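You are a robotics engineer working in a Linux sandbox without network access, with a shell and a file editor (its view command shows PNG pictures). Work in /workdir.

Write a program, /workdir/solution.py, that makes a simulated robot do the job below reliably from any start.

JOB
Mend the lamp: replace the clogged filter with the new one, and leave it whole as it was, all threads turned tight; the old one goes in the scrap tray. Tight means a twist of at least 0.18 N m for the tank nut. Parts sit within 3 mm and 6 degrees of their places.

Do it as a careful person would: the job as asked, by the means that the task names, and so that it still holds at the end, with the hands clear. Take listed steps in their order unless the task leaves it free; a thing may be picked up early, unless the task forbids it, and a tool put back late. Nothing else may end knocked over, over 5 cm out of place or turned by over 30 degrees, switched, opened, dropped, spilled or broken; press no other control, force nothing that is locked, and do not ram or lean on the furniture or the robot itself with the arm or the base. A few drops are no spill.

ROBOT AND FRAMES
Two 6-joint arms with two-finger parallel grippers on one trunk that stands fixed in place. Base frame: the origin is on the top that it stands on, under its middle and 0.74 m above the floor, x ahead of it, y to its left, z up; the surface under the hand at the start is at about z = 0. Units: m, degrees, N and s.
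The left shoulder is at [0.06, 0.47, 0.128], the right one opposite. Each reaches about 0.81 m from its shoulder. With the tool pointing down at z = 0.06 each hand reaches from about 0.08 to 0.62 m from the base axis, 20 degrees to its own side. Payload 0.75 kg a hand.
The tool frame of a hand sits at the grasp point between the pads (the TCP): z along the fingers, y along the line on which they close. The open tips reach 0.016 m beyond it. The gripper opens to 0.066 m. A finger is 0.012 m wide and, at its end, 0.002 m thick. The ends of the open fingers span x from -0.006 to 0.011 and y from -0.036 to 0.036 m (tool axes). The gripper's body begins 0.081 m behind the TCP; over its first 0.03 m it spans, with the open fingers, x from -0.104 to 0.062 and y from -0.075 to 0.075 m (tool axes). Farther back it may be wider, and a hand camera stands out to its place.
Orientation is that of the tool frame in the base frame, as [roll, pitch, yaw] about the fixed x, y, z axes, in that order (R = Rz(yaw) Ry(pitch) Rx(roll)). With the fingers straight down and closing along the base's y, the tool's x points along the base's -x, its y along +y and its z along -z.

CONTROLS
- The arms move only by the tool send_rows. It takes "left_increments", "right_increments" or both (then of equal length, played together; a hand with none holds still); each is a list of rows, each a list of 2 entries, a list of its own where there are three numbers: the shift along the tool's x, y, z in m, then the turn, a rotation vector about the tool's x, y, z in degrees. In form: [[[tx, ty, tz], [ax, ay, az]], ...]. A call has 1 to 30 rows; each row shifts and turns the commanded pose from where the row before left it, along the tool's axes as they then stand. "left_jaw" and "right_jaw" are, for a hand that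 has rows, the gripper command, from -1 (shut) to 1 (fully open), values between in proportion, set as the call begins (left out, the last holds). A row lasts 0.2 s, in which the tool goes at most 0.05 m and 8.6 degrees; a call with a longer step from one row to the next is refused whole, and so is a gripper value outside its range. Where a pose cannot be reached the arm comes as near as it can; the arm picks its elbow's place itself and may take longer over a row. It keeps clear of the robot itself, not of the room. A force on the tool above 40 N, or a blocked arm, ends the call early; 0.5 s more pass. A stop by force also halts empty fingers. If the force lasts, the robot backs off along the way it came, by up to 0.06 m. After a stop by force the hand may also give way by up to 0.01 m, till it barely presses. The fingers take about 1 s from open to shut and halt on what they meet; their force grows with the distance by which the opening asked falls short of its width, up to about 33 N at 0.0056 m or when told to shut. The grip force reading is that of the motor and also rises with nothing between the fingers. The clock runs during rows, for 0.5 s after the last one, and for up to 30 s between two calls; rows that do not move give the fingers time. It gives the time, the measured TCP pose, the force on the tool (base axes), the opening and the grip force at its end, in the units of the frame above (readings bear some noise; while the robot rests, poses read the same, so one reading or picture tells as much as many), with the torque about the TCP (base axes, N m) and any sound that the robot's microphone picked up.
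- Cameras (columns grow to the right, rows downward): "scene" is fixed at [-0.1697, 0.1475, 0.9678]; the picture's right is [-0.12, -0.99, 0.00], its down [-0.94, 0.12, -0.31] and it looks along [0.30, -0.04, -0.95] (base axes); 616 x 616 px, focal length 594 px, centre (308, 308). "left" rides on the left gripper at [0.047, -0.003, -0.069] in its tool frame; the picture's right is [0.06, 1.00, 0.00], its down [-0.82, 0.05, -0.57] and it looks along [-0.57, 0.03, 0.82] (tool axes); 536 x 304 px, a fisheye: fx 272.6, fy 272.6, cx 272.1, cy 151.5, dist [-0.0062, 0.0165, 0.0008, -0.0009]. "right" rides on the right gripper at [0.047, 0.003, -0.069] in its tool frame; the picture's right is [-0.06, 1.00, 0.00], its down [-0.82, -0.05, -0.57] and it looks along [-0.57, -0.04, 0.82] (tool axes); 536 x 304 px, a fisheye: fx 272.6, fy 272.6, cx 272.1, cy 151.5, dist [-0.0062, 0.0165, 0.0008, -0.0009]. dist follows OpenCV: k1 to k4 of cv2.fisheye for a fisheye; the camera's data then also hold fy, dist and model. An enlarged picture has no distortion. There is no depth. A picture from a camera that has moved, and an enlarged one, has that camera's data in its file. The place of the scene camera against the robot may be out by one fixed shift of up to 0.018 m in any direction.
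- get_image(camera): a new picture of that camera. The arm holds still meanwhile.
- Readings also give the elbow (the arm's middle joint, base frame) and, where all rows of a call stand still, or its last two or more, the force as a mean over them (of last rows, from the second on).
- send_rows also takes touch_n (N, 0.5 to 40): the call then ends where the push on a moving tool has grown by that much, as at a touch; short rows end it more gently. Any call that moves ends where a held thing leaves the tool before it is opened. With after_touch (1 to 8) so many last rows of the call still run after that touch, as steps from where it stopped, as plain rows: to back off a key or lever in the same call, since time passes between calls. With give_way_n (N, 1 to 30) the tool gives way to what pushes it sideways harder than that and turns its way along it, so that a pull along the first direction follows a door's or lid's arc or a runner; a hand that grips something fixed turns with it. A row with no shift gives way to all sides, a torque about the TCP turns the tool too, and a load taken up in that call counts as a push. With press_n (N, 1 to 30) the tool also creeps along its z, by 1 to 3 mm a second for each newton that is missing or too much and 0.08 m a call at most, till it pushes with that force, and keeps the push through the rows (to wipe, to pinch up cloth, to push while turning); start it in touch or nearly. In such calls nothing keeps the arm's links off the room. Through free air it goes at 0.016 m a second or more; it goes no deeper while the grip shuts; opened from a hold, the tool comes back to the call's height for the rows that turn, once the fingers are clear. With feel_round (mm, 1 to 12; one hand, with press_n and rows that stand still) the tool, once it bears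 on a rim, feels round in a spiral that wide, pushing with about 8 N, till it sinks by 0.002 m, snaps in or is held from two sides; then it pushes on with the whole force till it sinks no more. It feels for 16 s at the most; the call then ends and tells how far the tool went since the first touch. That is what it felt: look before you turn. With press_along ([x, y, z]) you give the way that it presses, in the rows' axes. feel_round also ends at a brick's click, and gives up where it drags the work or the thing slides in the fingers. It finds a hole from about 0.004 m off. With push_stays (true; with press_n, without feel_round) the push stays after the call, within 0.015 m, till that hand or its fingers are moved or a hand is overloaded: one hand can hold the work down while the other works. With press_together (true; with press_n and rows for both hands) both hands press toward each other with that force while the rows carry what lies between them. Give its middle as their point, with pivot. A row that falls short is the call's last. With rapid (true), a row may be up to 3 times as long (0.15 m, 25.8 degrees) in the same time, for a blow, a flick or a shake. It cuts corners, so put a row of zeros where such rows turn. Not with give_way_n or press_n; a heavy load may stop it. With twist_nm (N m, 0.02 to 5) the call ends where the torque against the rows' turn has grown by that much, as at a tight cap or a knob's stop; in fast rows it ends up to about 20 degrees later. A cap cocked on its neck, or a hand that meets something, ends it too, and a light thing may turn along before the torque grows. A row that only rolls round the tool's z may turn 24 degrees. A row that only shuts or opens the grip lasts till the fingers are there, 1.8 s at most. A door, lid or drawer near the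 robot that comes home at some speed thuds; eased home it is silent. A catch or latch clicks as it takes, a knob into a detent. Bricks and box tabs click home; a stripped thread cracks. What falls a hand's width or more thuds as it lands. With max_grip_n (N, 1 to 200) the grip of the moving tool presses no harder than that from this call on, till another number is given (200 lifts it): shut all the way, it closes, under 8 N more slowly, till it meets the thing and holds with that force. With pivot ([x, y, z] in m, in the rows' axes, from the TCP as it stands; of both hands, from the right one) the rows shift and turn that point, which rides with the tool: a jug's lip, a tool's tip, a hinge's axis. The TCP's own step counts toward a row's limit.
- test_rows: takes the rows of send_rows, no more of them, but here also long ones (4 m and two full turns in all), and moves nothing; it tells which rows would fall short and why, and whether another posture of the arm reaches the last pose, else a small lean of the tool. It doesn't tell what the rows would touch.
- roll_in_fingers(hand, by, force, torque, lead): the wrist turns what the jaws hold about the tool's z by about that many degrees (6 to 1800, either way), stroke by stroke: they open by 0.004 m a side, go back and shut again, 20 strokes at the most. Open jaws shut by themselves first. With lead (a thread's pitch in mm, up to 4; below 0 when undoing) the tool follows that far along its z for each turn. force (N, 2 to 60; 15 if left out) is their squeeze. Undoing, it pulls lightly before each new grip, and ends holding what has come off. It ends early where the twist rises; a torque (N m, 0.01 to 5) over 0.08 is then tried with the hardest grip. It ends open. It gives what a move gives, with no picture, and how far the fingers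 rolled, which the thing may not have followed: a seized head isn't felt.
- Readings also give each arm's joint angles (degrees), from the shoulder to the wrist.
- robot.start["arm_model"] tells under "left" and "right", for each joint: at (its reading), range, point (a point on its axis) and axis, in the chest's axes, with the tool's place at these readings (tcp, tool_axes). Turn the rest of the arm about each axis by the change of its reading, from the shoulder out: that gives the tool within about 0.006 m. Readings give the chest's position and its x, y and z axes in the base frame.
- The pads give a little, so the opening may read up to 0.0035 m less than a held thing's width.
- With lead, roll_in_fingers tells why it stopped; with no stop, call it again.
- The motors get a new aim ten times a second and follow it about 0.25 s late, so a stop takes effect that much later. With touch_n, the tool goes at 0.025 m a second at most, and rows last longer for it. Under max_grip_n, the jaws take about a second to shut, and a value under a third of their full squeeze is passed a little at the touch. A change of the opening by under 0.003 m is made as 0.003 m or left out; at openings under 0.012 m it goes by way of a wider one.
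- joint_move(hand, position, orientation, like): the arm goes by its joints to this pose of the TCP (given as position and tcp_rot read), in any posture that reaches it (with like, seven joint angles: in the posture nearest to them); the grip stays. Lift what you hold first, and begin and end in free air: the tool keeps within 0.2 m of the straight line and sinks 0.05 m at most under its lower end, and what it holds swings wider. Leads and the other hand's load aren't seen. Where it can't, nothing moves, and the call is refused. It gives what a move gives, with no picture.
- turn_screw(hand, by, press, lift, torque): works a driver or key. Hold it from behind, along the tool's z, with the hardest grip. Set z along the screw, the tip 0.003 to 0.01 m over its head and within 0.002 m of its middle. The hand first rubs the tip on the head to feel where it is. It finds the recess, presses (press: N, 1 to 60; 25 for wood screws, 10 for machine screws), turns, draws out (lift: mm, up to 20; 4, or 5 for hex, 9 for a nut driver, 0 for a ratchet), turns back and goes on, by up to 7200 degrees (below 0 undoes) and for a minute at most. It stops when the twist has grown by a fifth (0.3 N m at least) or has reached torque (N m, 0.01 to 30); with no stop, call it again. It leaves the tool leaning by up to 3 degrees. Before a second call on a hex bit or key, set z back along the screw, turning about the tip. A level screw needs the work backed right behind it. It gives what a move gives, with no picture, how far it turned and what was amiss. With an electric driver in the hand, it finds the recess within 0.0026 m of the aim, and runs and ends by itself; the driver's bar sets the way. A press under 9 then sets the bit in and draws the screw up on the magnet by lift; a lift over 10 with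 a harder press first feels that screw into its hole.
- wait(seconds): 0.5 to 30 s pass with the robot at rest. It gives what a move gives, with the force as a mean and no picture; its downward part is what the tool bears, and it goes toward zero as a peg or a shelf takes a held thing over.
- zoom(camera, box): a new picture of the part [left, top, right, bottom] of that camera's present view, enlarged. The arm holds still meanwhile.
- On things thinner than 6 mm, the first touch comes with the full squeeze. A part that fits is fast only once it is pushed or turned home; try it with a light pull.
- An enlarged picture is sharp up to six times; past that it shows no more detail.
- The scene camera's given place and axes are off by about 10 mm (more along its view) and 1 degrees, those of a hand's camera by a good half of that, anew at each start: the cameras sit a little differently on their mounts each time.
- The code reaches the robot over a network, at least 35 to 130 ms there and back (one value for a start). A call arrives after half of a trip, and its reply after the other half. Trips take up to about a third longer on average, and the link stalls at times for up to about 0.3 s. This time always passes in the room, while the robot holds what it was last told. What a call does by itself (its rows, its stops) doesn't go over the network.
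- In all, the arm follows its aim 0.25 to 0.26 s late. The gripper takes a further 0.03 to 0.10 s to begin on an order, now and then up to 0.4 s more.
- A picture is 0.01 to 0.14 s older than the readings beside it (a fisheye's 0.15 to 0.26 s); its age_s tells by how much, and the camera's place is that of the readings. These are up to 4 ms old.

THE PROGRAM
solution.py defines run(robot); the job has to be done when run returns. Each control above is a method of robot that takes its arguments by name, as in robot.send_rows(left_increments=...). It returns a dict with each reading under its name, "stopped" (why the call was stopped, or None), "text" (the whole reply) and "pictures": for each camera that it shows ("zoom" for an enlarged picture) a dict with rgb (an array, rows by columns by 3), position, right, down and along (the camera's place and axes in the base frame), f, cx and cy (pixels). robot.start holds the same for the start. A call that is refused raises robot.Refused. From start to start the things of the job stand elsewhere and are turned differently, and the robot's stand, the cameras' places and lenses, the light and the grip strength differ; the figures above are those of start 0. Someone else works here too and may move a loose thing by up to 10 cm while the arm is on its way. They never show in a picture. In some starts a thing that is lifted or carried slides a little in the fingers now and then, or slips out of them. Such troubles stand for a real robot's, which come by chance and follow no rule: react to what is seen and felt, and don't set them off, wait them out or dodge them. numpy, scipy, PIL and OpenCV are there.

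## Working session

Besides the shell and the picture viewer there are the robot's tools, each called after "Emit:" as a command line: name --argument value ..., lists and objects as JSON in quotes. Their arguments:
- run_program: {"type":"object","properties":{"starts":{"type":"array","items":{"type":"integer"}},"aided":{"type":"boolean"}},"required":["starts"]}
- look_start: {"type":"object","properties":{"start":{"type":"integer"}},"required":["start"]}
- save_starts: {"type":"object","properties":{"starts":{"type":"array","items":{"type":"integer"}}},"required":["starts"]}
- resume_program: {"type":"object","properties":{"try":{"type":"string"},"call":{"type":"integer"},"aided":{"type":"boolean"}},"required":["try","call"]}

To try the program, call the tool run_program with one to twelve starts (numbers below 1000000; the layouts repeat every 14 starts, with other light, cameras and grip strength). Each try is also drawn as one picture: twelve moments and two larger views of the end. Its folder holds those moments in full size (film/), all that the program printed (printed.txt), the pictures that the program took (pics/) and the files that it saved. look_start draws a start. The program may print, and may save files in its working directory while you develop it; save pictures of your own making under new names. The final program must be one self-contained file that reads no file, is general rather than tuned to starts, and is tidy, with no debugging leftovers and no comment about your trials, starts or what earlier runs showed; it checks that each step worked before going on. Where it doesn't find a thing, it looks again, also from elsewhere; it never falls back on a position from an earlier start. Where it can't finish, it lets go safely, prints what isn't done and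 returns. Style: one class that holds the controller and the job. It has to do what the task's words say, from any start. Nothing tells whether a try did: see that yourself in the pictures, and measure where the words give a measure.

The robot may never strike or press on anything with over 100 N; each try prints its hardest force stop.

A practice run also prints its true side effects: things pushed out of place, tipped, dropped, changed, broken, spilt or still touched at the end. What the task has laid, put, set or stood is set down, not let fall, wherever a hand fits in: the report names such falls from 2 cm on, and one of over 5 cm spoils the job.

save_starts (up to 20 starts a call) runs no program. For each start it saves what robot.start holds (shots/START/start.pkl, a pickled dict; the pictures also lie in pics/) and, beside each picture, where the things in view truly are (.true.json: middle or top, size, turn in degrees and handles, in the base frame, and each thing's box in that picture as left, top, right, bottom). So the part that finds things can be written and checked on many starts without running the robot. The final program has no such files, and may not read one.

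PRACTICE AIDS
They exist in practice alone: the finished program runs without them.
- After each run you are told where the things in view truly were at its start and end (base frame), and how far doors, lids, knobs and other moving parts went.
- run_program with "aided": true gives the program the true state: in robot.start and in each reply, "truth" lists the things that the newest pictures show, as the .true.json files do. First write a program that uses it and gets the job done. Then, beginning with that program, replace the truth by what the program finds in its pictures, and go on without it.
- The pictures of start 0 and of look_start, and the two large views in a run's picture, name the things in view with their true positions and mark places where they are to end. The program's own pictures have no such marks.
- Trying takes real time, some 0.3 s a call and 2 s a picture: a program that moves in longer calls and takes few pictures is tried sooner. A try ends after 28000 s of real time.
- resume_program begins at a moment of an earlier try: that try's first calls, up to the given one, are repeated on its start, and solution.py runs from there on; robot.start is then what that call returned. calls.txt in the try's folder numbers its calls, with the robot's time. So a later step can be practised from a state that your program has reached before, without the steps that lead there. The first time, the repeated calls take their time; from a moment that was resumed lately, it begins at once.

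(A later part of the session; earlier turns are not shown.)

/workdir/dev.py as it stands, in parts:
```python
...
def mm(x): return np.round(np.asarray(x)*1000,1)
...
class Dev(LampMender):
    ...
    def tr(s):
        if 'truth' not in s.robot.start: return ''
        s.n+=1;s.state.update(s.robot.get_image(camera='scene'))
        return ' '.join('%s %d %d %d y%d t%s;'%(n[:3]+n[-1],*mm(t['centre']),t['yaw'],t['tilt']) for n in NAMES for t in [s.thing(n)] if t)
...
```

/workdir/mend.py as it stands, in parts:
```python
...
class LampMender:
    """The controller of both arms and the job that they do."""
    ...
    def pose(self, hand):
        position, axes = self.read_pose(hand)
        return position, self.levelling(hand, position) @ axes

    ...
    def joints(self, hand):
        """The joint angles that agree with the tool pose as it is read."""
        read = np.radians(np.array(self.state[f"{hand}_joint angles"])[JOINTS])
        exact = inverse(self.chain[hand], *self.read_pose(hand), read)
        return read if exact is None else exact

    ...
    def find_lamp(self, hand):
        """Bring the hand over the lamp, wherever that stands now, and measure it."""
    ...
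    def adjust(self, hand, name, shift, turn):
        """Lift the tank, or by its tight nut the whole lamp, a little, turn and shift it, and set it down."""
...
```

Emit:
run_program --starts '[207,208,209,210,211,212,213,214,215,216,217,218]' --aided false

```text
start 207: the program ran to its end; ended at 1371 s after 1394 calls; force stops 0; side effects: none; picture: runs/064_start207/film.png
truly, at the start (base frame, m): carbide pot middle [0.115, -0.058, 0.064], turned -102.0 degrees; filter middle [0.148, 0.139, 0.021], turned -145.0 degrees; water tank middle [0.11, -0.057, 0.079], turned -102.0 degrees; tank nut middle [0.115, -0.058, 0.125], turned -102.0 degrees; scrap tray top [0.349, 0.203, 0.004], turned -119.0 degrees; carbide lamp leaflet middle [0.488, -0.143, 0.133], turned -83.0 degrees; scrap tray middle [0.349, 0.203, 0.011], turned -119.0 degrees; carbide lamp parts board middle [0.196, -0.254, 0.005], turned -98.0 degrees; carbide lamp parts board middle [0.107, 0.21, 0.005], turned -89.0 degrees
truly, at the end (base frame, m): carbide pot middle [0.116, -0.058, 0.064], turned -103.0 degrees; filter middle [0.115, -0.058, 0.059], turned -144.0 degrees; filter cup middle [0.116, -0.058, 0.064], turned -102.0 degrees; water tank middle [0.11, -0.057, 0.079], turned -102.0 degrees; tank nut middle [0.116, -0.058, 0.125], turned 37.0 degrees; clogged filter middle [0.348, 0.206, 0.015], turned -132.0 degrees; scrap tray top [0.349, 0.203, 0.004], turned -119.0 degrees; carbide lamp parts board middle [0.107, 0.21, 0.005], turned -89.0 degrees; carbide lamp parts board middle [0.196, -0.254, 0.005], turned -98.0 degrees; scrap tray middle [0.349, 0.203, 0.011], turned -119.0 degrees; carbide lamp leaflet middle [0.488, -0.143, 0.133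], turned -83.0 degrees
Setback: the tank slipped out of the fingers.
The lamp is mended.

start 208: the program ran to its end; ended at 1424 s after 1378 calls; force stops 0; side effects: none; picture: runs/064_start208/film.png
truly, at the start (base frame, m): carbide pot middle [0.189, -0.022, 0.064], turned -71.0 degrees; filter middle [0.115, 0.136, 0.021], turned 35.0 degrees; water tank middle [0.184, -0.024, 0.079], turned -71.0 degrees; tank nut middle [0.189, -0.022, 0.125], turned -71.0 degrees; scrap tray top [0.297, 0.231, 0.004], turned -102.0 degrees; scrap tray middle [0.297, 0.231, 0.011], turned -102.0 degrees; carbide lamp leaflet middle [0.431, -0.157, 0.133], turned -96.0 degrees; carbide lamp parts board middle [0.072, 0.208, 0.005], turned -83.0 degrees; carbide lamp parts board middle [0.13, -0.249, 0.005], turned -85.0 degrees
truly, at the end (base frame, m): carbide pot middle [0.188, -0.02, 0.064], turned -71.0 degrees; filter middle [0.188, -0.02, 0.059], turned -60.0 degrees; filter cup middle [0.188, -0.02, 0.064], turned -71.0 degrees; water tank middle [0.183, -0.022, 0.079], turned -71.0 degrees; tank nut middle [0.188, -0.02, 0.125], turned -44.0 degrees; clogged filter middle [0.294, 0.227, 0.015], turned 7.0 degrees; scrap tray top [0.297, 0.23, 0.004], turned -102.0 degrees; carbide lamp parts board middle [0.13, -0.249, 0.005], turned -85.0 degrees; carbide lamp parts board middle [0.072, 0.208, 0.005], turned -83.0 degrees; scrap tray middle [0.297, 0.23, 0.011], turned -102.0 degrees; carbide lamp leaflet middle [0.431, -0.157, 0.133], turned -96.0 degrees
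Setback: the new filter does not go down the rod.
The lamp is mended.

start 209: the program ran to its end; ended at 1546 s after 1536 calls; force stops 0; side effects: none; picture: runs/064_start209/film.png
truly, at the start (base frame, m): carbide pot middle [0.103, 0.067, 0.064], turned -92.0 degrees; filter middle [0.036, 0.231, 0.021], turned -128.0 degrees; water tank middle [0.098, 0.067, 0.079], turned -92.0 degrees; tank nut middle [0.103, 0.067, 0.125], turned -92.0 degrees; scrap tray top [0.301, 0.179, 0.004], turned -90.0 degrees; scrap tray middle [0.301, 0.179, 0.011], turned -90.0 degrees; carbide lamp leaflet middle [0.408, -0.151, 0.133], turned -85.0 degrees; carbide lamp parts board middle [0.119, -0.222, 0.005], turned -113.0 degrees
truly, at the end (base frame, m): carbide pot middle [0.105, 0.062, 0.064], turned -90.0 degrees; filter middle [0.105, 0.062, 0.059], turned -103.0 degrees; filter cup middle [0.105, 0.063, 0.064], turned 88.0 degrees; water tank middle [0.099, 0.063, 0.079], turned -92.0 degrees; tank nut middle [0.105, 0.062, 0.125], turned -89.0 degrees; clogged filter middle [0.295, 0.18, 0.015], turned -121.0 degrees; scrap tray top [0.301, 0.179, 0.004], turned -90.0 degrees; carbide lamp parts board middle [0.119, -0.222, 0.005], turned -113.0 degrees; carbide lamp parts board middle [0.093, 0.249, 0.005], turned -88.0 degrees; scrap tray middle [0.301, 0.179, 0.011], turned -90.0 degrees; carbide lamp leaflet middle [0.408, -0.151, 0.133], turned -85.0 degrees
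The lamp is mended.

start 210: the program ran to its end; ended at 1427 s after 1315 calls; force stops 0; side effects: none; picture: runs/064_start210/film.png
truly, at the start (base frame, m): carbide pot middle [0.166, -0.025, 0.064], turned -160.0 degrees; filter middle [0.009, 0.206, 0.021], turned -47.0 degrees; water tank middle [0.164, -0.02, 0.079], turned -160.0 degrees; tank nut middle [0.166, -0.025, 0.125], turned -160.0 degrees; scrap tray top [0.317, 0.166, 0.004], turned -103.0 degrees; carbide lamp leaflet middle [0.424, -0.16, 0.133], turned -83.0 degrees; scrap tray middle [0.317, 0.166, 0.011], turned -103.0 degrees; carbide lamp parts board middle [0.076, 0.23, 0.005], turned -83.0 degrees; carbide lamp parts board middle [0.134, -0.235, 0.005], turned -99.0 degrees
truly, at the end (base frame, m): carbide pot middle [0.166, -0.025, 0.064], turned -158.0 degrees; filter middle [0.166, -0.026, 0.059], turned -124.0 degrees; filter cup middle [0.166, -0.026, 0.064], turned -85.0 degrees; water tank middle [0.163, -0.021, 0.079], turned -159.0 degrees; tank nut middle [0.166, -0.025, 0.125], turned -147.0 degrees; clogged filter middle [0.307, 0.16, 0.015], turned -98.0 degrees; scrap tray top [0.317, 0.166, 0.004], turned -103.0 degrees; carbide lamp parts board middle [0.076, 0.23, 0.005], turned -83.0 degrees; carbide lamp parts board middle [0.134, -0.235, 0.005], turned -99.0 degrees; scrap tray middle [0.317, 0.166, 0.011], turned -103.0 degrees; carbide lamp leaflet middle [0.424, -0.16, 0.133], turned -83.0 degrees
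The lamp is mended.

start 211: the program ran to its end; ended at 1299 s after 1264 calls; force stops 0; side effects: none; picture: runs/064_start211/film.png
truly, at the start (base frame, m): carbide pot middle [0.172, -0.031, 0.064], turned -85.0 degrees; filter middle [0.145, 0.126, 0.019], turned -49.0 degrees; water tank middle [0.166, -0.031, 0.079], turned -85.0 degrees; tank nut middle [0.172, -0.031, 0.125], turned -85.0 degrees; scrap tray top [0.321, 0.165, 0.004], turned -101.0 degrees; carbide lamp leaflet middle [0.394, -0.153, 0.133], turned -79.0 degrees; scrap tray middle [0.321, 0.165, 0.011], turned -101.0 degrees; carbide lamp parts board middle [0.099, 0.245, 0.005], turned -93.0 degrees; carbide lamp parts board middle [0.098, -0.254, 0.005], turned -101.0 degrees
truly, at the end (base frame, m): carbide pot middle [0.171, -0.03, 0.064], turned -83.0 degrees; filter middle [0.171, -0.03, 0.059], turned 126.0 degrees; filter cup middle [0.171, -0.03, 0.064], turned -7.0 degrees; water tank middle [0.166, -0.031, 0.079], turned -84.0 degrees; tank nut middle [0.171, -0.03, 0.125], turned -79.0 degrees; clogged filter middle [0.314, 0.161, 0.015], turned -6.0 degrees; scrap tray top [0.321, 0.165, 0.004], turned -101.0 degrees; carbide lamp parts board middle [0.099, 0.245, 0.005], turned -93.0 degrees; carbide lamp parts board middle [0.098, -0.254, 0.005], turned -101.0 degrees; carbide lamp leaflet middle [0.394, -0.153, 0.133], turned -79.0 degrees; scrap tray middle [0.321, 0.165, 0.011], turned -101.0 degrees
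Setback: the new filter does not go down the rod.
The lamp is mended.

start 212: the program ran to its end; ended at 1295 s after 1238 calls; force stops 0; side effects: none; picture: runs/064_start212/film.png
truly, at the start (base frame, m): carbide pot middle [0.171, 0.02, 0.064], turned -95.0 degrees; filter middle [0.085, 0.22, 0.021], turned -28.0 degrees; water tank middle [0.166, 0.02, 0.079], turned -95.0 degrees; tank nut middle [0.171, 0.02, 0.125], turned -95.0 degrees; scrap tray top [0.301, 0.19, 0.004], turned -79.0 degrees; scrap tray middle [0.301, 0.19, 0.011], turned -79.0 degrees; carbide lamp parts board middle [0.066, 0.231, 0.005], turned -70.0 degrees; carbide lamp leaflet middle [0.429, -0.185, 0.133], turned -92.0 degrees
truly, at the end (base frame, m): carbide pot middle [0.172, 0.02, 0.064], turned -96.0 degrees; filter middle [0.173, 0.019, 0.059], turned 41.0 degrees; filter cup middle [0.173, 0.019, 0.064], turned -26.0 degrees; water tank middle [0.167, 0.02, 0.079], turned -96.0 degrees; tank nut middle [0.172, 0.02, 0.125], turned -85.0 degrees; clogged filter middle [0.291, 0.183, 0.015], turned -157.0 degrees; scrap tray top [0.301, 0.19, 0.004], turned -79.0 degrees; carbide lamp parts board middle [0.066, 0.231, 0.005], turned -70.0 degrees; carbide lamp parts board middle [0.046, -0.203, 0.005], turned -86.0 degrees; scrap tray middle [0.301, 0.19, 0.011], turned -79.0 degrees; carbide lamp leaflet middle [0.429, -0.185, 0.133], turned -92.0 degrees
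Setback: the nut does not stand where it was put.
The lamp is mended.

start 213: the program ran to its end; ended at 1345 s after 1321 calls; force stops 0; side effects: none; picture: runs/064_start213/film.png
truly, at the start (base frame, m): carbide pot middle [0.136, 0.006, 0.064], turned -82.0 degrees; filter middle [0.092, 0.194, 0.021], turned -60.0 degrees; water tank middle [0.131, 0.005, 0.079], turned -82.0 degrees; tank nut middle [0.136, 0.006, 0.125], turned -82.0 degrees; scrap tray top [0.319, 0.258, 0.004], turned -82.0 degrees; carbide lamp leaflet middle [0.425, -0.09, 0.133], turned -83.0 degrees; scrap tray middle [0.319, 0.258, 0.011], turned -82.0 degrees; carbide lamp parts board middle [0.095, -0.187, 0.005], turned -85.0 degrees; carbide lamp parts board middle [0.101, 0.226, 0.005], turned -98.0 degrees
truly, at the end (base frame, m): carbide pot middle [0.137, 0.005, 0.064], turned -83.0 degrees; filter middle [0.136, 0.005, 0.059], turned -64.0 degrees; filter cup middle [0.136, 0.005, 0.064], turned -86.0 degrees; water tank middle [0.132, 0.005, 0.079], turned -82.0 degrees; tank nut middle [0.137, 0.005, 0.125], turned 58.0 degrees; clogged filter middle [0.314, 0.254, 0.015], turned -69.0 degrees; scrap tray top [0.319, 0.258, 0.004], turned -82.0 degrees; carbide lamp parts board middle [0.101, 0.226, 0.005], turned -98.0 degrees; carbide lamp parts board middle [0.095, -0.187, 0.005], turned -85.0 degrees; scrap tray middle [0.319, 0.258, 0.011], turned -82.0 degrees; carbide lamp leaflet middle [0.425, -0.09, 0.133], turned -83.0 degrees
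Setback: the tank slipped out of the fingers.
The lamp is mended.

start 214: the program ran to its end; ended at 1303 s after 1157 calls; force stops 0; side effects: none; picture: runs/064_start214/film.png
truly, at the start (base frame, m): carbide pot middle [0.169, 0.006, 0.064], turned -22.0 degrees; filter middle [0.053, 0.131, 0.018], turned 35.0 degrees; water tank middle [0.167, 0.001, 0.079], turned -22.0 degrees; tank nut middle [0.169, 0.006, 0.125], turned -22.0 degrees; scrap tray top [0.32, 0.18, 0.004], turned -104.0 degrees; carbide lamp leaflet middle [0.369, -0.144, 0.133], turned -93.0 degrees; scrap tray middle [0.32, 0.18, 0.011], turned -104.0 degrees; carbide lamp parts board middle [0.085, 0.25, 0.005], turned -90.0 degrees; carbide lamp parts board middle [0.092, -0.25, 0.005], turned -91.0 degrees
truly, at the end (base frame, m): carbide pot middle [0.169, 0.006, 0.064], turned -24.0 degrees; filter middle [0.169, 0.006, 0.059], turned -119.0 degrees; filter cup middle [0.169, 0.006, 0.064], turned -25.0 degrees; water tank middle [0.167, 0.001, 0.079], turned -23.0 degrees; tank nut middle [0.169, 0.006, 0.125], turned -2.0 degrees; clogged filter middle [0.308, 0.18, 0.015], turned 36.0 degrees; scrap tray top [0.32, 0.18, 0.004], turned -104.0 degrees; carbide lamp parts board middle [0.085, 0.25, 0.005], turned -90.0 degrees; carbide lamp parts board middle [0.092, -0.25, 0.005], turned -91.0 degrees; scrap tray middle [0.32, 0.18, 0.011], turned -104.0 degrees; carbide lamp leaflet middle [0.369, -0.144, 0.133], turned -93.0 degrees
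The lamp is mended.

start 215: the program ran to its end; ended at 1550 s after 1454 calls; force stops 0; side effects: none; picture: runs/064_start215/film.png
truly, at the start (base frame, m): carbide pot middle [0.156, -0.057, 0.064], turned -87.0 degrees; filter middle [0.013, 0.145, 0.021], turned 134.0 degrees; water tank middle [0.151, -0.057, 0.079], turned -87.0 degrees; tank nut middle [0.156, -0.057, 0.125], turned -87.0 degrees; scrap tray top [0.246, 0.193, 0.004], turned -89.0 degrees; carbide lamp leaflet middle [0.328, -0.187, 0.133], turned -88.0 degrees; scrap tray middle [0.246, 0.193, 0.011], turned -89.0 degrees; carbide lamp parts board middle [0.018, 0.2, 0.005], turned -86.0 degrees; carbide lamp parts board middle [0.06, -0.242, 0.005], turned -86.0 degrees
truly, at the end (base frame, m): carbide pot middle [0.156, -0.057, 0.064], turned -87.0 degrees; filter middle [0.155, -0.058, 0.059], turned 134.0 degrees; filter cup middle [0.155, -0.058, 0.064], turned -102.0 degrees; water tank middle [0.15, -0.058, 0.079], turned -87.0 degrees; tank nut middle [0.156, -0.057, 0.125], turned -86.0 degrees; clogged filter middle [0.249, 0.193, 0.015], turned -70.0 degrees; scrap tray top [0.246, 0.193, 0.004], turned -89.0 degrees; carbide lamp parts board middle [0.06, -0.242, 0.005], turned -86.0 degrees; carbide lamp parts board middle [0.018, 0.2, 0.005], turned -86.0 degrees; carbide lamp leaflet middle [0.328, -0.187, 0.133], turned -88.0 degrees; scrap tray middle [0.246, 0.193, 0.011], turned -89.0 degrees
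Setback: the cup slipped out of the fingers.
Setback: the tank cannot be centred over the rod.
The lamp is mended.

start 216: the program ran to its end; ended at 1395 s after 1324 calls; force stops 0; side effects: none; picture: runs/064_start216/film.png
truly, at the start (base frame, m): carbide pot middle [0.199, -0.015, 0.064], turned -84.0 degrees; filter middle [0.079, 0.167, 0.021], turned 167.0 degrees; water tank middle [0.194, -0.016, 0.079], turned -84.0 degrees; tank nut middle [0.199, -0.015, 0.125], turned -84.0 degrees; scrap tray top [0.285, 0.246, 0.004], turned -96.0 degrees; carbide lamp leaflet middle [0.404, -0.136, 0.133], turned -97.0 degrees; scrap tray middle [0.285, 0.246, 0.011], turned -96.0 degrees; carbide lamp parts board middle [0.064, 0.215, 0.005], turned -100.0 degrees; carbide lamp parts board middle [0.1, -0.213, 0.005], turned -102.0 degrees
truly, at the end (base frame, m): carbide pot middle [0.201, -0.017, 0.064], turned -84.0 degrees; filter middle [0.201, -0.016, 0.059], turned 70.0 degrees; filter cup middle [0.201, -0.016, 0.064], turned -83.0 degrees; water tank middle [0.195, -0.017, 0.079], turned -84.0 degrees; tank nut middle [0.201, -0.017, 0.125], turned -72.0 degrees; clogged filter middle [0.282, 0.245, 0.015], turned 5.0 degrees; scrap tray top [0.285, 0.246, 0.004], turned -96.0 degrees; carbide lamp parts board middle [0.064, 0.215, 0.005], turned -100.0 degrees; carbide lamp parts board middle [0.1, -0.213, 0.005], turned -102.0 degrees; scrap tray middle [0.285, 0.246, 0.011], turned -96.0 degrees; carbide lamp leaflet middle [0.404, -0.136, 0.133], turned -97.0 degrees
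The lamp is mended.

start 217: the program ran to its end; ended at 1242 s after 1195 calls; force stops 0; side effects: none; picture: runs/064_start217/film.png
truly, at the start (base frame, m): carbide pot middle [0.189, -0.047, 0.064], turned -95.0 degrees; filter middle [0.038, 0.173, 0.021], turned -8.0 degrees; water tank middle [0.183, -0.047, 0.079], turned -95.0 degrees; tank nut middle [0.189, -0.047, 0.125], turned -95.0 degrees; scrap tray top [0.314, 0.174, 0.004], turned -81.0 degrees; scrap tray middle [0.314, 0.174, 0.011], turned -81.0 degrees; carbide lamp leaflet middle [0.437, -0.142, 0.133], turned -85.0 degrees; carbide lamp parts board middle [0.136, -0.229, 0.005], turned -85.0 degrees; carbide lamp parts board middle [0.065, 0.231, 0.005], turned -110.0 degrees
truly, at the end (base frame, m): carbide pot middle [0.188, -0.048, 0.064], turned -95.0 degrees; filter middle [0.188, -0.049, 0.059], turned -105.0 degrees; filter cup middle [0.188, -0.049, 0.064], turned -80.0 degrees; water tank middle [0.183, -0.048, 0.079], turned -95.0 degrees; tank nut middle [0.188, -0.048, 0.125], turned -91.0 degrees; clogged filter middle [0.31, 0.183, 0.015], turned 12.0 degrees; scrap tray top [0.314, 0.174, 0.004], turned -81.0 degrees; carbide lamp parts board middle [0.065, 0.231, 0.005], turned -110.0 degrees; carbide lamp parts board middle [0.136, -0.229, 0.005], turned -85.0 degrees; scrap tray middle [0.314, 0.174, 0.011], turned -81.0 degrees; carbide lamp leaflet middle [0.437, -0.142, 0.133], turned -85.0 degrees
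The lamp is mended.

start 218: the program ran to its end; ended at 1457 s after 1482 calls; force stops 0; side effects: none; picture: runs/064_start218/film.png
truly, at the start (base frame, m): carbide pot middle [0.199, 0.018, 0.064], turned -25.0 degrees; filter middle [0.028, 0.198, 0.021], turned 174.0 degrees; water tank middle [0.197, 0.013, 0.079], turned -25.0 degrees; tank nut middle [0.199, 0.018, 0.125], turned -25.0 degrees; scrap tray top [0.293, 0.214, 0.004], turned -88.0 degrees; carbide lamp leaflet middle [0.433, -0.138, 0.133], turned -83.0 degrees; scrap tray middle [0.293, 0.214, 0.011], turned -88.0 degrees; carbide lamp parts board middle [0.131, -0.243, 0.005], turned -100.0 degrees; carbide lamp parts board middle [0.069, 0.243, 0.005], turned -100.0 degrees
truly, at the end (base frame, m): carbide pot middle [0.198, 0.019, 0.064], turned -25.0 degrees; filter middle [0.199, 0.019, 0.059], turned -106.0 degrees; filter cup middle [0.198, 0.018, 0.064], turned -26.0 degrees; water tank middle [0.197, 0.014, 0.079], turned -26.0 degrees; tank nut middle [0.198, 0.019, 0.125], turned 119.0 degrees; clogged filter middle [0.299, 0.221, 0.015], turned -104.0 degrees; scrap tray top [0.293, 0.214, 0.004], turned -88.0 degrees; carbide lamp parts board middle [0.131, -0.243, 0.005], turned -100.0 degrees; carbide lamp parts board middle [0.069, 0.243, 0.005], turned -100.0 degrees; scrap tray middle [0.293, 0.214, 0.011], turned -88.0 degrees; carbide lamp leaflet middle [0.433, -0.138, 0.133], turned -83.0 degrees
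The lamp is mended.
```

View /workdir/runs/064_start209/film.png

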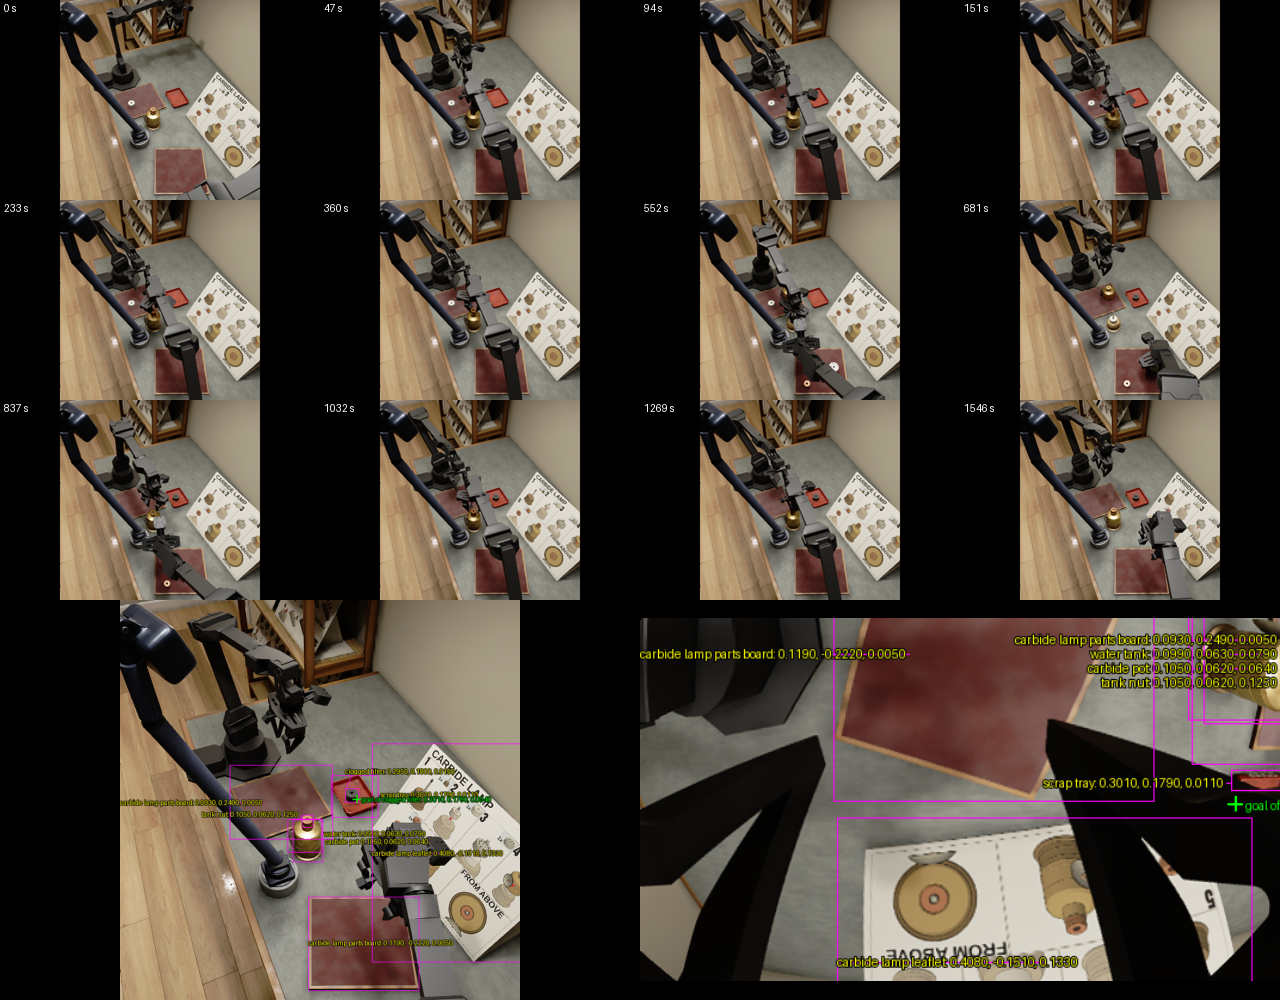

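```bash
cd /workdir; ls runs/064_start209 runs/064_start209/film | head -40; ls runs/064_start209/pics | wc -l; tail -150 runs/064_start209/calls.txt | cut -c1-110 | awk 'NR%5==0'; grep -n "def find_lamp" -B32 -A32 mend.py; grep -n "as_found" mend.py
```

```text
runs/064_start209:
calls.txt
film
film.png
pics
printed.txt
solution.py

runs/064_start209/film:
00_0s.png
01_47s.png
02_94s.png
03_151s.png
04_233s.png
05_360s.png
06_552s.png
07_681s.png
08_837s.png
09_1032s.png
10_1269s.png
11_1546s.png
892
1391 1403.7 s zoom
1396 1408.7 s send_rows
1401 1416.8 s zoom
1406 1423.9 s zoom
1411 1429.8 s send_rows
1416 1433.5 s zoom
1421 1438.0 s wait
1426 1444.4 s wait
1431 1447.9 s send_rows
1436 1451.4 s zoom
1441 1455.9 s wait
1446 1459.4 s send_rows
1451 1462.9 s zoom
1456 1467.4 s wait
1461 1471.5 s send_rows
1466 1478.7 s send_rows
1471 1485.7 s send_rows
1476 1490.9 s send_rows
1481 1494.3 s zoom
1486 1499.1 s wait
1491 1504.0 s wait
1496 1507.7 s send_rows
1501 1511.1 s zoom
1506 1515.7 s wait
1511 1519.2 s send_rows
1516 1522.7 s zoom
1521 1527.2 s wait
1526 1531.6 s send_rows
1531 1536.1 s send_rows
1536 1545.8 s send_rows
1048-        raise Setback(f"the {hand} camera does not show its fingers clearly")
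1049-
1050-    def level(self, hand, lamp):
1051-        """Learn the tool's true attitude from the standing lamp; returns where that then stands."""
1052-        position = self.pose(hand)[0]
1053-        turn = swing(lamp.axis, UP)
1054-        self.lean[hand] = self.lean[hand] + self.arm_plane(hand, position).T @ rotvec(turn)
1055-        return position + turn @ (lamp.base - position)
1056-
1057-    def place_lamp(self, hand, lamp):
1058-        """Note where a hand has seen the lamp.  The arms read places differently, so each keeps its own."""
1059-        shift = (lamp.base - self.stand[hand]) * [1, 1, 0]
1060-        self.lamp, self.stand = lamp, {side: base + shift for side, base in self.stand.items()}
1061-
1062-    def hover(self, hand, point):
1063-        """Bring the hand over a point, or as near to it as the arm reaches."""
1064-        axes, home = pointing_down(180), (0.14, 0.2 * SIDE[hand])
1065-        for place in np.linspace(point[:2] - (0.012, 0), home, 24):
1066-            position = np.r_[place, CLEAR + 0.035]
1067-            if self.reaches(hand, position, axes) and self.clearance(hand, position, axes) > -0.04:
1068-                break
1069-        self.travel(hand, position, axes)
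1070-
1071-    def see_lamp(self, hand):
1072-        """The lamp as the hand's camera shows it near its known place, or None.  A part that has
1073-        left the fingers may or may not be on it."""
1074-        for heights in [self.on_rod] + [{**self.on_rod, name: PARTS[name].seat} for name in self.let_go]:
1075-            lamp = self.recognise(hand, "lamp", solid(stack(heights), self.stand[hand]), (0.012, 0.008))
1076-            if lamp:
1077-                return lamp
1078-        return None
1079-
1080:    def find_lamp(self, hand):
1081-        """Bring the hand over the lamp, wherever that stands now, and measure it."""
1082-        known, sightings = self.stand[hand], self.search(hand, "lamp")
1083-        while True:
1084-            self.withdraw(OTHER[hand])
1085-            self.hover(hand, self.stand[hand])
1086-            lamp = self.see_lamp(hand)
1087-            if lamp:
1088-                self.place_lamp(hand, lamp)
1089-                if np.linalg.norm(self.stand[hand] - known) > 0.025:
1090-                    self.as_found.clear()  # someone has given the lamp a new place
1091-                return lamp
1092-            self.place_lamp(hand, self.next_lamp(sightings)[0])
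1093-
1094-    def next_lamp(self, sightings):
1095-        for sighting in sightings:
1096-            return sighting
1097-        raise Setback("the lamp is not to be seen")
1098-
1099-    def guesses(self, hand, name):
1100-        """Yield where a loose part may be: at its known place, in sight from there, or elsewhere."""
1101-        if name in self.loose:
1102-            yield self.loose[name]
1103-            yield from self.scan(hand, name)
1104-        for body, _ in self.search(hand, name):
1105-            yield body
1106-
1107-    def inspect(self, hand, name, guess):
1108-        self.withdraw(OTHER[hand])
1109-        self.hover(hand, middle_of(guess))
1110-        body = self.recognise(hand, name, guess, (0.01, 0.008))
1111-        return body if body and -0.012 < lowest(body) - self.stand[hand][2] < 0.025 else None
1112-
674:        self.as_found = {}  # its place and heading before the nut and the tank came off
1090:                    self.as_found.clear()  # someone has given the lamp a new place
1565:        if "tank" in self.on_rod and name not in self.as_found:
1567:            self.as_found[name] = SimpleNamespace(hand=hand, base=self.stand[hand], heading=heading)
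1785:        if name == "tank" and name in self.as_found and not lies(self.loose[name]):
1786:            self.turned[name] = self.measure_heading(hand, self.loose[name]) - self.as_found[name].heading
1861:            found = self.as_found.get(name)
1864:            if name not in self.as_found:
```

```bash
cd /workdir && cat > t_al.py <<'E'

def _adjust(s,hand,name,shift,turn):
    print(s.n,'ADJUST',hand,name,mm(shift),round(turn,1),mm(s.stand[hand]),s.tr());LampMender.adjust(s,hand,name,shift,turn);print(s.n,'ADJUSTED',s.tr())
def _find(s,hand):
    l=LampMender.find_lamp(s,hand);print(s.n,'FOUND',hand,mm(l.base),np.degrees(l.axis[:2]),'lean',np.degrees(s.lean[hand]),'at',mm(s.pose(hand)[0]),np.degrees(s.joints(hand)),{k:mm(v.base) for k,v in s.as_found.items()},s.tr()[:30]);return l
Dev.adjust=_adjust;Dev.find_lamp=_find
E
cat dev.py t_al.py > solution.py; sed -n 1536,1578p mend.py; grep -n "def survey" -A32 mend.py
```

```text
    def slide_up(self, hand):
        """Draw the held part off the rod, in steps that keep it in line."""
        for _ in range(16):
            lifted = self.watch(hand, True)
            if self.misfit[2] > ROD_TOP + 0.006:
                return
            self.steer(hand, self.misfit[2] + (-lifted if lifted > 0.003 else 0.018))
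        raise Setback(f"the {self.held[hand].name} sticks on the rod")

    def slide_down(self, hand, seat):
        """Lead the held part down the rod to this height, in steps that keep it in line."""
        step, stalls = 0.01, 0
        while self.misfit[2] > seat + 0.001:
            before = self.misfit[2]
            goal = max(before - step, seat - 0.002)
            self.steer(hand, goal)
            self.watch(hand, True)
            stalled = before - self.misfit[2] < 0.4 * (before - goal)
            step, stalls = (0.006, stalls + 1) if stalled else (min(step + 0.005, 0.018), 0)
            if stalls == 2 and self.misfit[2] > seat + 0.002 + max(TIP - self.held[hand].base[2], 0):
                raise Setback(f"the {self.held[hand].name} does not go down the rod")
            if stalls == 2:
                return

    def lamp_yaw(self, hand, name, wish=180):
        return self.best_yaw(hand, lambda yaw: self.grip_pose(name, self.seated(name), yaw), "lamp", wish)

    def take_off(self, hand, name):
        self.find_lamp(hand)
        if "tank" in self.on_rod and name not in self.as_found:
            heading = self.measure_heading(hand, self.seated("tank"))
            self.as_found[name] = SimpleNamespace(hand=hand, base=self.stand[hand], heading=heading)
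        self.start_watch(OTHER[hand], self.bearings(OTHER[hand])[-1])
        if name == "nut":
            self.unscrew(hand)
        else:
            self.grasp(hand, name, self.reach_for(hand, name, self.seated(name), self.lamp_yaw(hand, name)))
            self.expect(self.on_rod[name], 0.001)
        self.slide_up(hand)
        del self.on_rod[name]
        self.check_hold(hand)

    def put_on(self, hand, yaw):
1133:    def survey(self):
1134-        for hand in SIDE:
1135-            self.get_ready(hand)
1136-        for hand in SIDE:
1137-            lamp, seer = self.next_lamp(self.search(hand, "lamp"))
1138-            self.stand[hand] = self.level(seer, lamp)
1139-        self.stand = {hand: self.level(hand, self.find_lamp(hand)) for hand in SIDE}
1140-
1141-    # ---- taking hold
1142-
1143-    def seated(self, name):
1144-        """Where a part sits on the lamp."""
1145-        return solid(PARTS[name].shape, along(self.lamp, self.on_rod.get(name, PARTS[name].seat)), self.lamp.axis)
1146-
1147-    def track(self, hand, name, body):
1148-        """Measure again, from close by, a part that was just seen."""
1149-        if name not in self.on_rod:
1150-            found = locate_loose(self.look_at(hand, [body], 0.008), body, (0.003, 0.004))
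1151-            return found if found.score > 0.45 else self.recognise(hand, name, body, (0.009, 0.008)) or found
1152-        nut = name == "nut"
1153-        lamp = solid(stack(self.on_rod, "nut"), self.lamp.base, self.lamp.axis)
1154-        view = self.look_at(hand, [lamp, body], 0.006)
1155-        rise = (body.base - self.lamp.base) @ self.lamp.axis
1156-        lamp = relocate(view, lamp, (0.003, 0.003, 1.5), [body] * nut)
1157-        guess = moved(body, along(lamp, rise), lamp.axis)
1158-        body = fit(view, guess, (0.001, 0.001, 0.3), reaches=(8, 5, 3, 2, 2))
1159-        if body.score < 0.4 + 0.05 * nut:
1160-            body = max(body, locate_on_rod(view, guess, (0.002, 0.002, 0.5), nut), key=lambda found: found.score)
1161-        if lamp.score > 0.3:
1162-            self.place_lamp(hand, lamp)
1163-            if nut and body.score > 0.3:
1164-                self.on_rod[name] = (body.base - lamp.base) @ lamp.axis
1165-        return body
```

Emit:
run_program --starts '[209,208,211,212,215]' --aided true

```text
start 209: the program ran to its end; ended at 1552 s after 1578 calls; force stops 0; side effects: none; picture: runs/065_start209/film.png
truly, at the start (base frame, m): carbide pot middle [0.103, 0.067, 0.064], turned -92.0 degrees; filter middle [0.036, 0.231, 0.021], turned -128.0 degrees; water tank middle [0.098, 0.067, 0.079], turned -92.0 degrees; tank nut middle [0.103, 0.067, 0.125], turned -92.0 degrees; scrap tray top [0.301, 0.179, 0.004], turned -90.0 degrees; scrap tray middle [0.301, 0.179, 0.011], turned -90.0 degrees; carbide lamp leaflet middle [0.408, -0.151, 0.133], turned -85.0 degrees; carbide lamp parts board middle [0.119, -0.222, 0.005], turned -113.0 degrees
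truly, at the end (base frame, m): carbide pot middle [0.104, 0.065, 0.064], turned -90.0 degrees; filter middle [0.104, 0.066, 0.059], turned -105.0 degrees; filter cup middle [0.104, 0.066, 0.064], turned -94.0 degrees; water tank middle [0.098, 0.066, 0.079], turned -93.0 degrees; tank nut middle [0.104, 0.065, 0.125], turned -84.0 degrees; clogged filter middle [0.295, 0.18, 0.015], turned -121.0 degrees; scrap tray top [0.301, 0.179, 0.004], turned -90.0 degrees; carbide lamp parts board middle [0.093, 0.249, 0.005], turned -88.0 degrees; carbide lamp parts board middle [0.119, -0.222, 0.005], turned -113.0 degrees; scrap tray middle [0.301, 0.179, 0.011], turned -90.0 degrees; carbide lamp leaflet middle [0.408, -0.151, 0.133], turned -85.0 degrees
Setback: the nut slipped out of the fingers.
The lamp is mended.

start 208: the program ran to its end; ended at 1304 s after 1237 calls; force stops 0; side effects: none; picture: runs/065_start208/film.png
truly, at the start (base frame, m): carbide pot middle [0.189, -0.022, 0.064], turned -71.0 degrees; filter middle [0.115, 0.136, 0.021], turned 35.0 degrees; water tank middle [0.184, -0.024, 0.079], turned -71.0 degrees; tank nut middle [0.189, -0.022, 0.125], turned -71.0 degrees; scrap tray top [0.297, 0.231, 0.004], turned -102.0 degrees; scrap tray middle [0.297, 0.231, 0.011], turned -102.0 degrees; carbide lamp leaflet middle [0.431, -0.157, 0.133], turned -96.0 degrees; carbide lamp parts board middle [0.072, 0.208, 0.005], turned -83.0 degrees; carbide lamp parts board middle [0.13, -0.249, 0.005], turned -85.0 degrees
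truly, at the end (base frame, m): carbide pot middle [0.188, -0.022, 0.064], turned -71.0 degrees; filter middle [0.188, -0.022, 0.059], turned -60.0 degrees; filter cup middle [0.188, -0.022, 0.064], turned -71.0 degrees; water tank middle [0.183, -0.023, 0.079], turned -71.0 degrees; tank nut middle [0.188, -0.022, 0.125], turned 60.0 degrees; clogged filter middle [0.295, 0.229, 0.015], turned 9.0 degrees; scrap tray top [0.297, 0.231, 0.004], turned -102.0 degrees; carbide lamp parts board middle [0.072, 0.208, 0.005], turned -83.0 degrees; carbide lamp parts board middle [0.13, -0.249, 0.005], turned -85.0 degrees; scrap tray middle [0.297, 0.231, 0.011], turned -102.0 degrees; carbide lamp leaflet middle [0.431, -0.157, 0.133], turned -96.0 degrees
The lamp is mended.

start 211: the program ran to its end; ended at 1282 s after 1295 calls; force stops 0; side effects: none; picture: runs/065_start211/film.png
truly, at the start (base frame, m): carbide pot middle [0.172, -0.031, 0.064], turned -85.0 degrees; filter middle [0.145, 0.126, 0.019], turned -49.0 degrees; water tank middle [0.166, -0.031, 0.079], turned -85.0 degrees; tank nut middle [0.172, -0.031, 0.125], turned -85.0 degrees; scrap tray top [0.321, 0.165, 0.004], turned -101.0 degrees; carbide lamp leaflet middle [0.394, -0.153, 0.133], turned -79.0 degrees; scrap tray middle [0.321, 0.165, 0.011], turned -101.0 degrees; carbide lamp parts board middle [0.099, 0.245, 0.005], turned -93.0 degrees; carbide lamp parts board middle [0.098, -0.254, 0.005], turned -101.0 degrees
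truly, at the end (base frame, m): carbide pot middle [0.173, -0.031, 0.064], turned -86.0 degrees; filter middle [0.173, -0.031, 0.059], turned 122.0 degrees; filter cup middle [0.173, -0.031, 0.064], turned -101.0 degrees; water tank middle [0.167, -0.032, 0.079], turned -84.0 degrees; tank nut middle [0.173, -0.031, 0.125], turned 41.0 degrees; clogged filter middle [0.316, 0.159, 0.015], turned -5.0 degrees; scrap tray top [0.321, 0.165, 0.004], turned -101.0 degrees; carbide lamp parts board middle [0.099, 0.245, 0.005], turned -93.0 degrees; carbide lamp parts board middle [0.098, -0.254, 0.005], turned -101.0 degrees; carbide lamp leaflet middle [0.394, -0.153, 0.133], turned -79.0 degrees; scrap tray middle [0.321, 0.165, 0.011], turned -101.0 degrees
The lamp is mended.

start 212: the program ran to its end; ended at 1564 s after 1435 calls; force stops 0; side effects: none; picture: runs/065_start212/film.png
truly, at the start (base frame, m): carbide pot middle [0.171, 0.02, 0.064], turned -95.0 degrees; filter middle [0.085, 0.22, 0.021], turned -28.0 degrees; water tank middle [0.166, 0.02, 0.079], turned -95.0 degrees; tank nut middle [0.171, 0.02, 0.125], turned -95.0 degrees; scrap tray top [0.301, 0.19, 0.004], turned -79.0 degrees; scrap tray middle [0.301, 0.19, 0.011], turned -79.0 degrees; carbide lamp parts board middle [0.066, 0.231, 0.005], turned -70.0 degrees; carbide lamp leaflet middle [0.429, -0.185, 0.133], turned -92.0 degrees
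truly, at the end (base frame, m): carbide pot middle [0.171, 0.02, 0.064], turned -95.0 degrees; filter middle [0.171, 0.02, 0.059], turned 32.0 degrees; water tank middle [0.166, 0.02, 0.079], turned -94.0 degrees; tank nut middle [0.171, 0.02, 0.125], turned -81.0 degrees; clogged filter middle [0.292, 0.182, 0.015], turned -153.0 degrees; scrap tray top [0.301, 0.19, 0.004], turned -79.0 degrees; carbide lamp parts board middle [0.066, 0.231, 0.005], turned -70.0 degrees; carbide lamp parts board middle [0.046, -0.203, 0.005], turned -86.0 degrees; scrap tray middle [0.301, 0.19, 0.011], turned -79.0 degrees; carbide lamp leaflet middle [0.429, -0.185, 0.133], turned -92.0 degrees
Setback: the cup slipped out of the fingers.
Setback: the tank slipped out of the fingers.
The lamp is mended.

start 215: the program ran to its end; ended at 1413 s after 1335 calls; force stops 0; side effects: none; picture: runs/065_start215/film.png
truly, at the start (base frame, m): carbide pot middle [0.156, -0.057, 0.064], turned -87.0 degrees; filter middle [0.013, 0.145, 0.021], turned 134.0 degrees; water tank middle [0.151, -0.057, 0.079], turned -87.0 degrees; tank nut middle [0.156, -0.057, 0.125], turned -87.0 degrees; scrap tray top [0.246, 0.193, 0.004], turned -89.0 degrees; carbide lamp leaflet middle [0.328, -0.187, 0.133], turned -88.0 degrees; scrap tray middle [0.246, 0.193, 0.011], turned -89.0 degrees; carbide lamp parts board middle [0.018, 0.2, 0.005], turned -86.0 degrees; carbide lamp parts board middle [0.06, -0.242, 0.005], turned -86.0 degrees
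truly, at the end (base frame, m): carbide pot middle [0.156, -0.056, 0.064], turned -89.0 degrees; filter middle [0.156, -0.056, 0.059], turned 134.0 degrees; filter cup middle [0.156, -0.055, 0.064], turned -86.0 degrees; water tank middle [0.151, -0.056, 0.079], turned -87.0 degrees; tank nut middle [0.156, -0.056, 0.125], turned -90.0 degrees; clogged filter middle [0.246, 0.191, 0.015], turned -70.0 degrees; scrap tray top [0.246, 0.193, 0.004], turned -89.0 degrees; carbide lamp parts board middle [0.06, -0.242, 0.005], turned -86.0 degrees; carbide lamp parts board middle [0.018, 0.2, 0.005], turned -86.0 degrees; carbide lamp leaflet middle [0.328, -0.187, 0.133], turned -88.0 degrees; scrap tray middle [0.246, 0.193, 0.011], turned -89.0 degrees
Setback: the cup slipped out of the fingers.
The lamp is mended.
```

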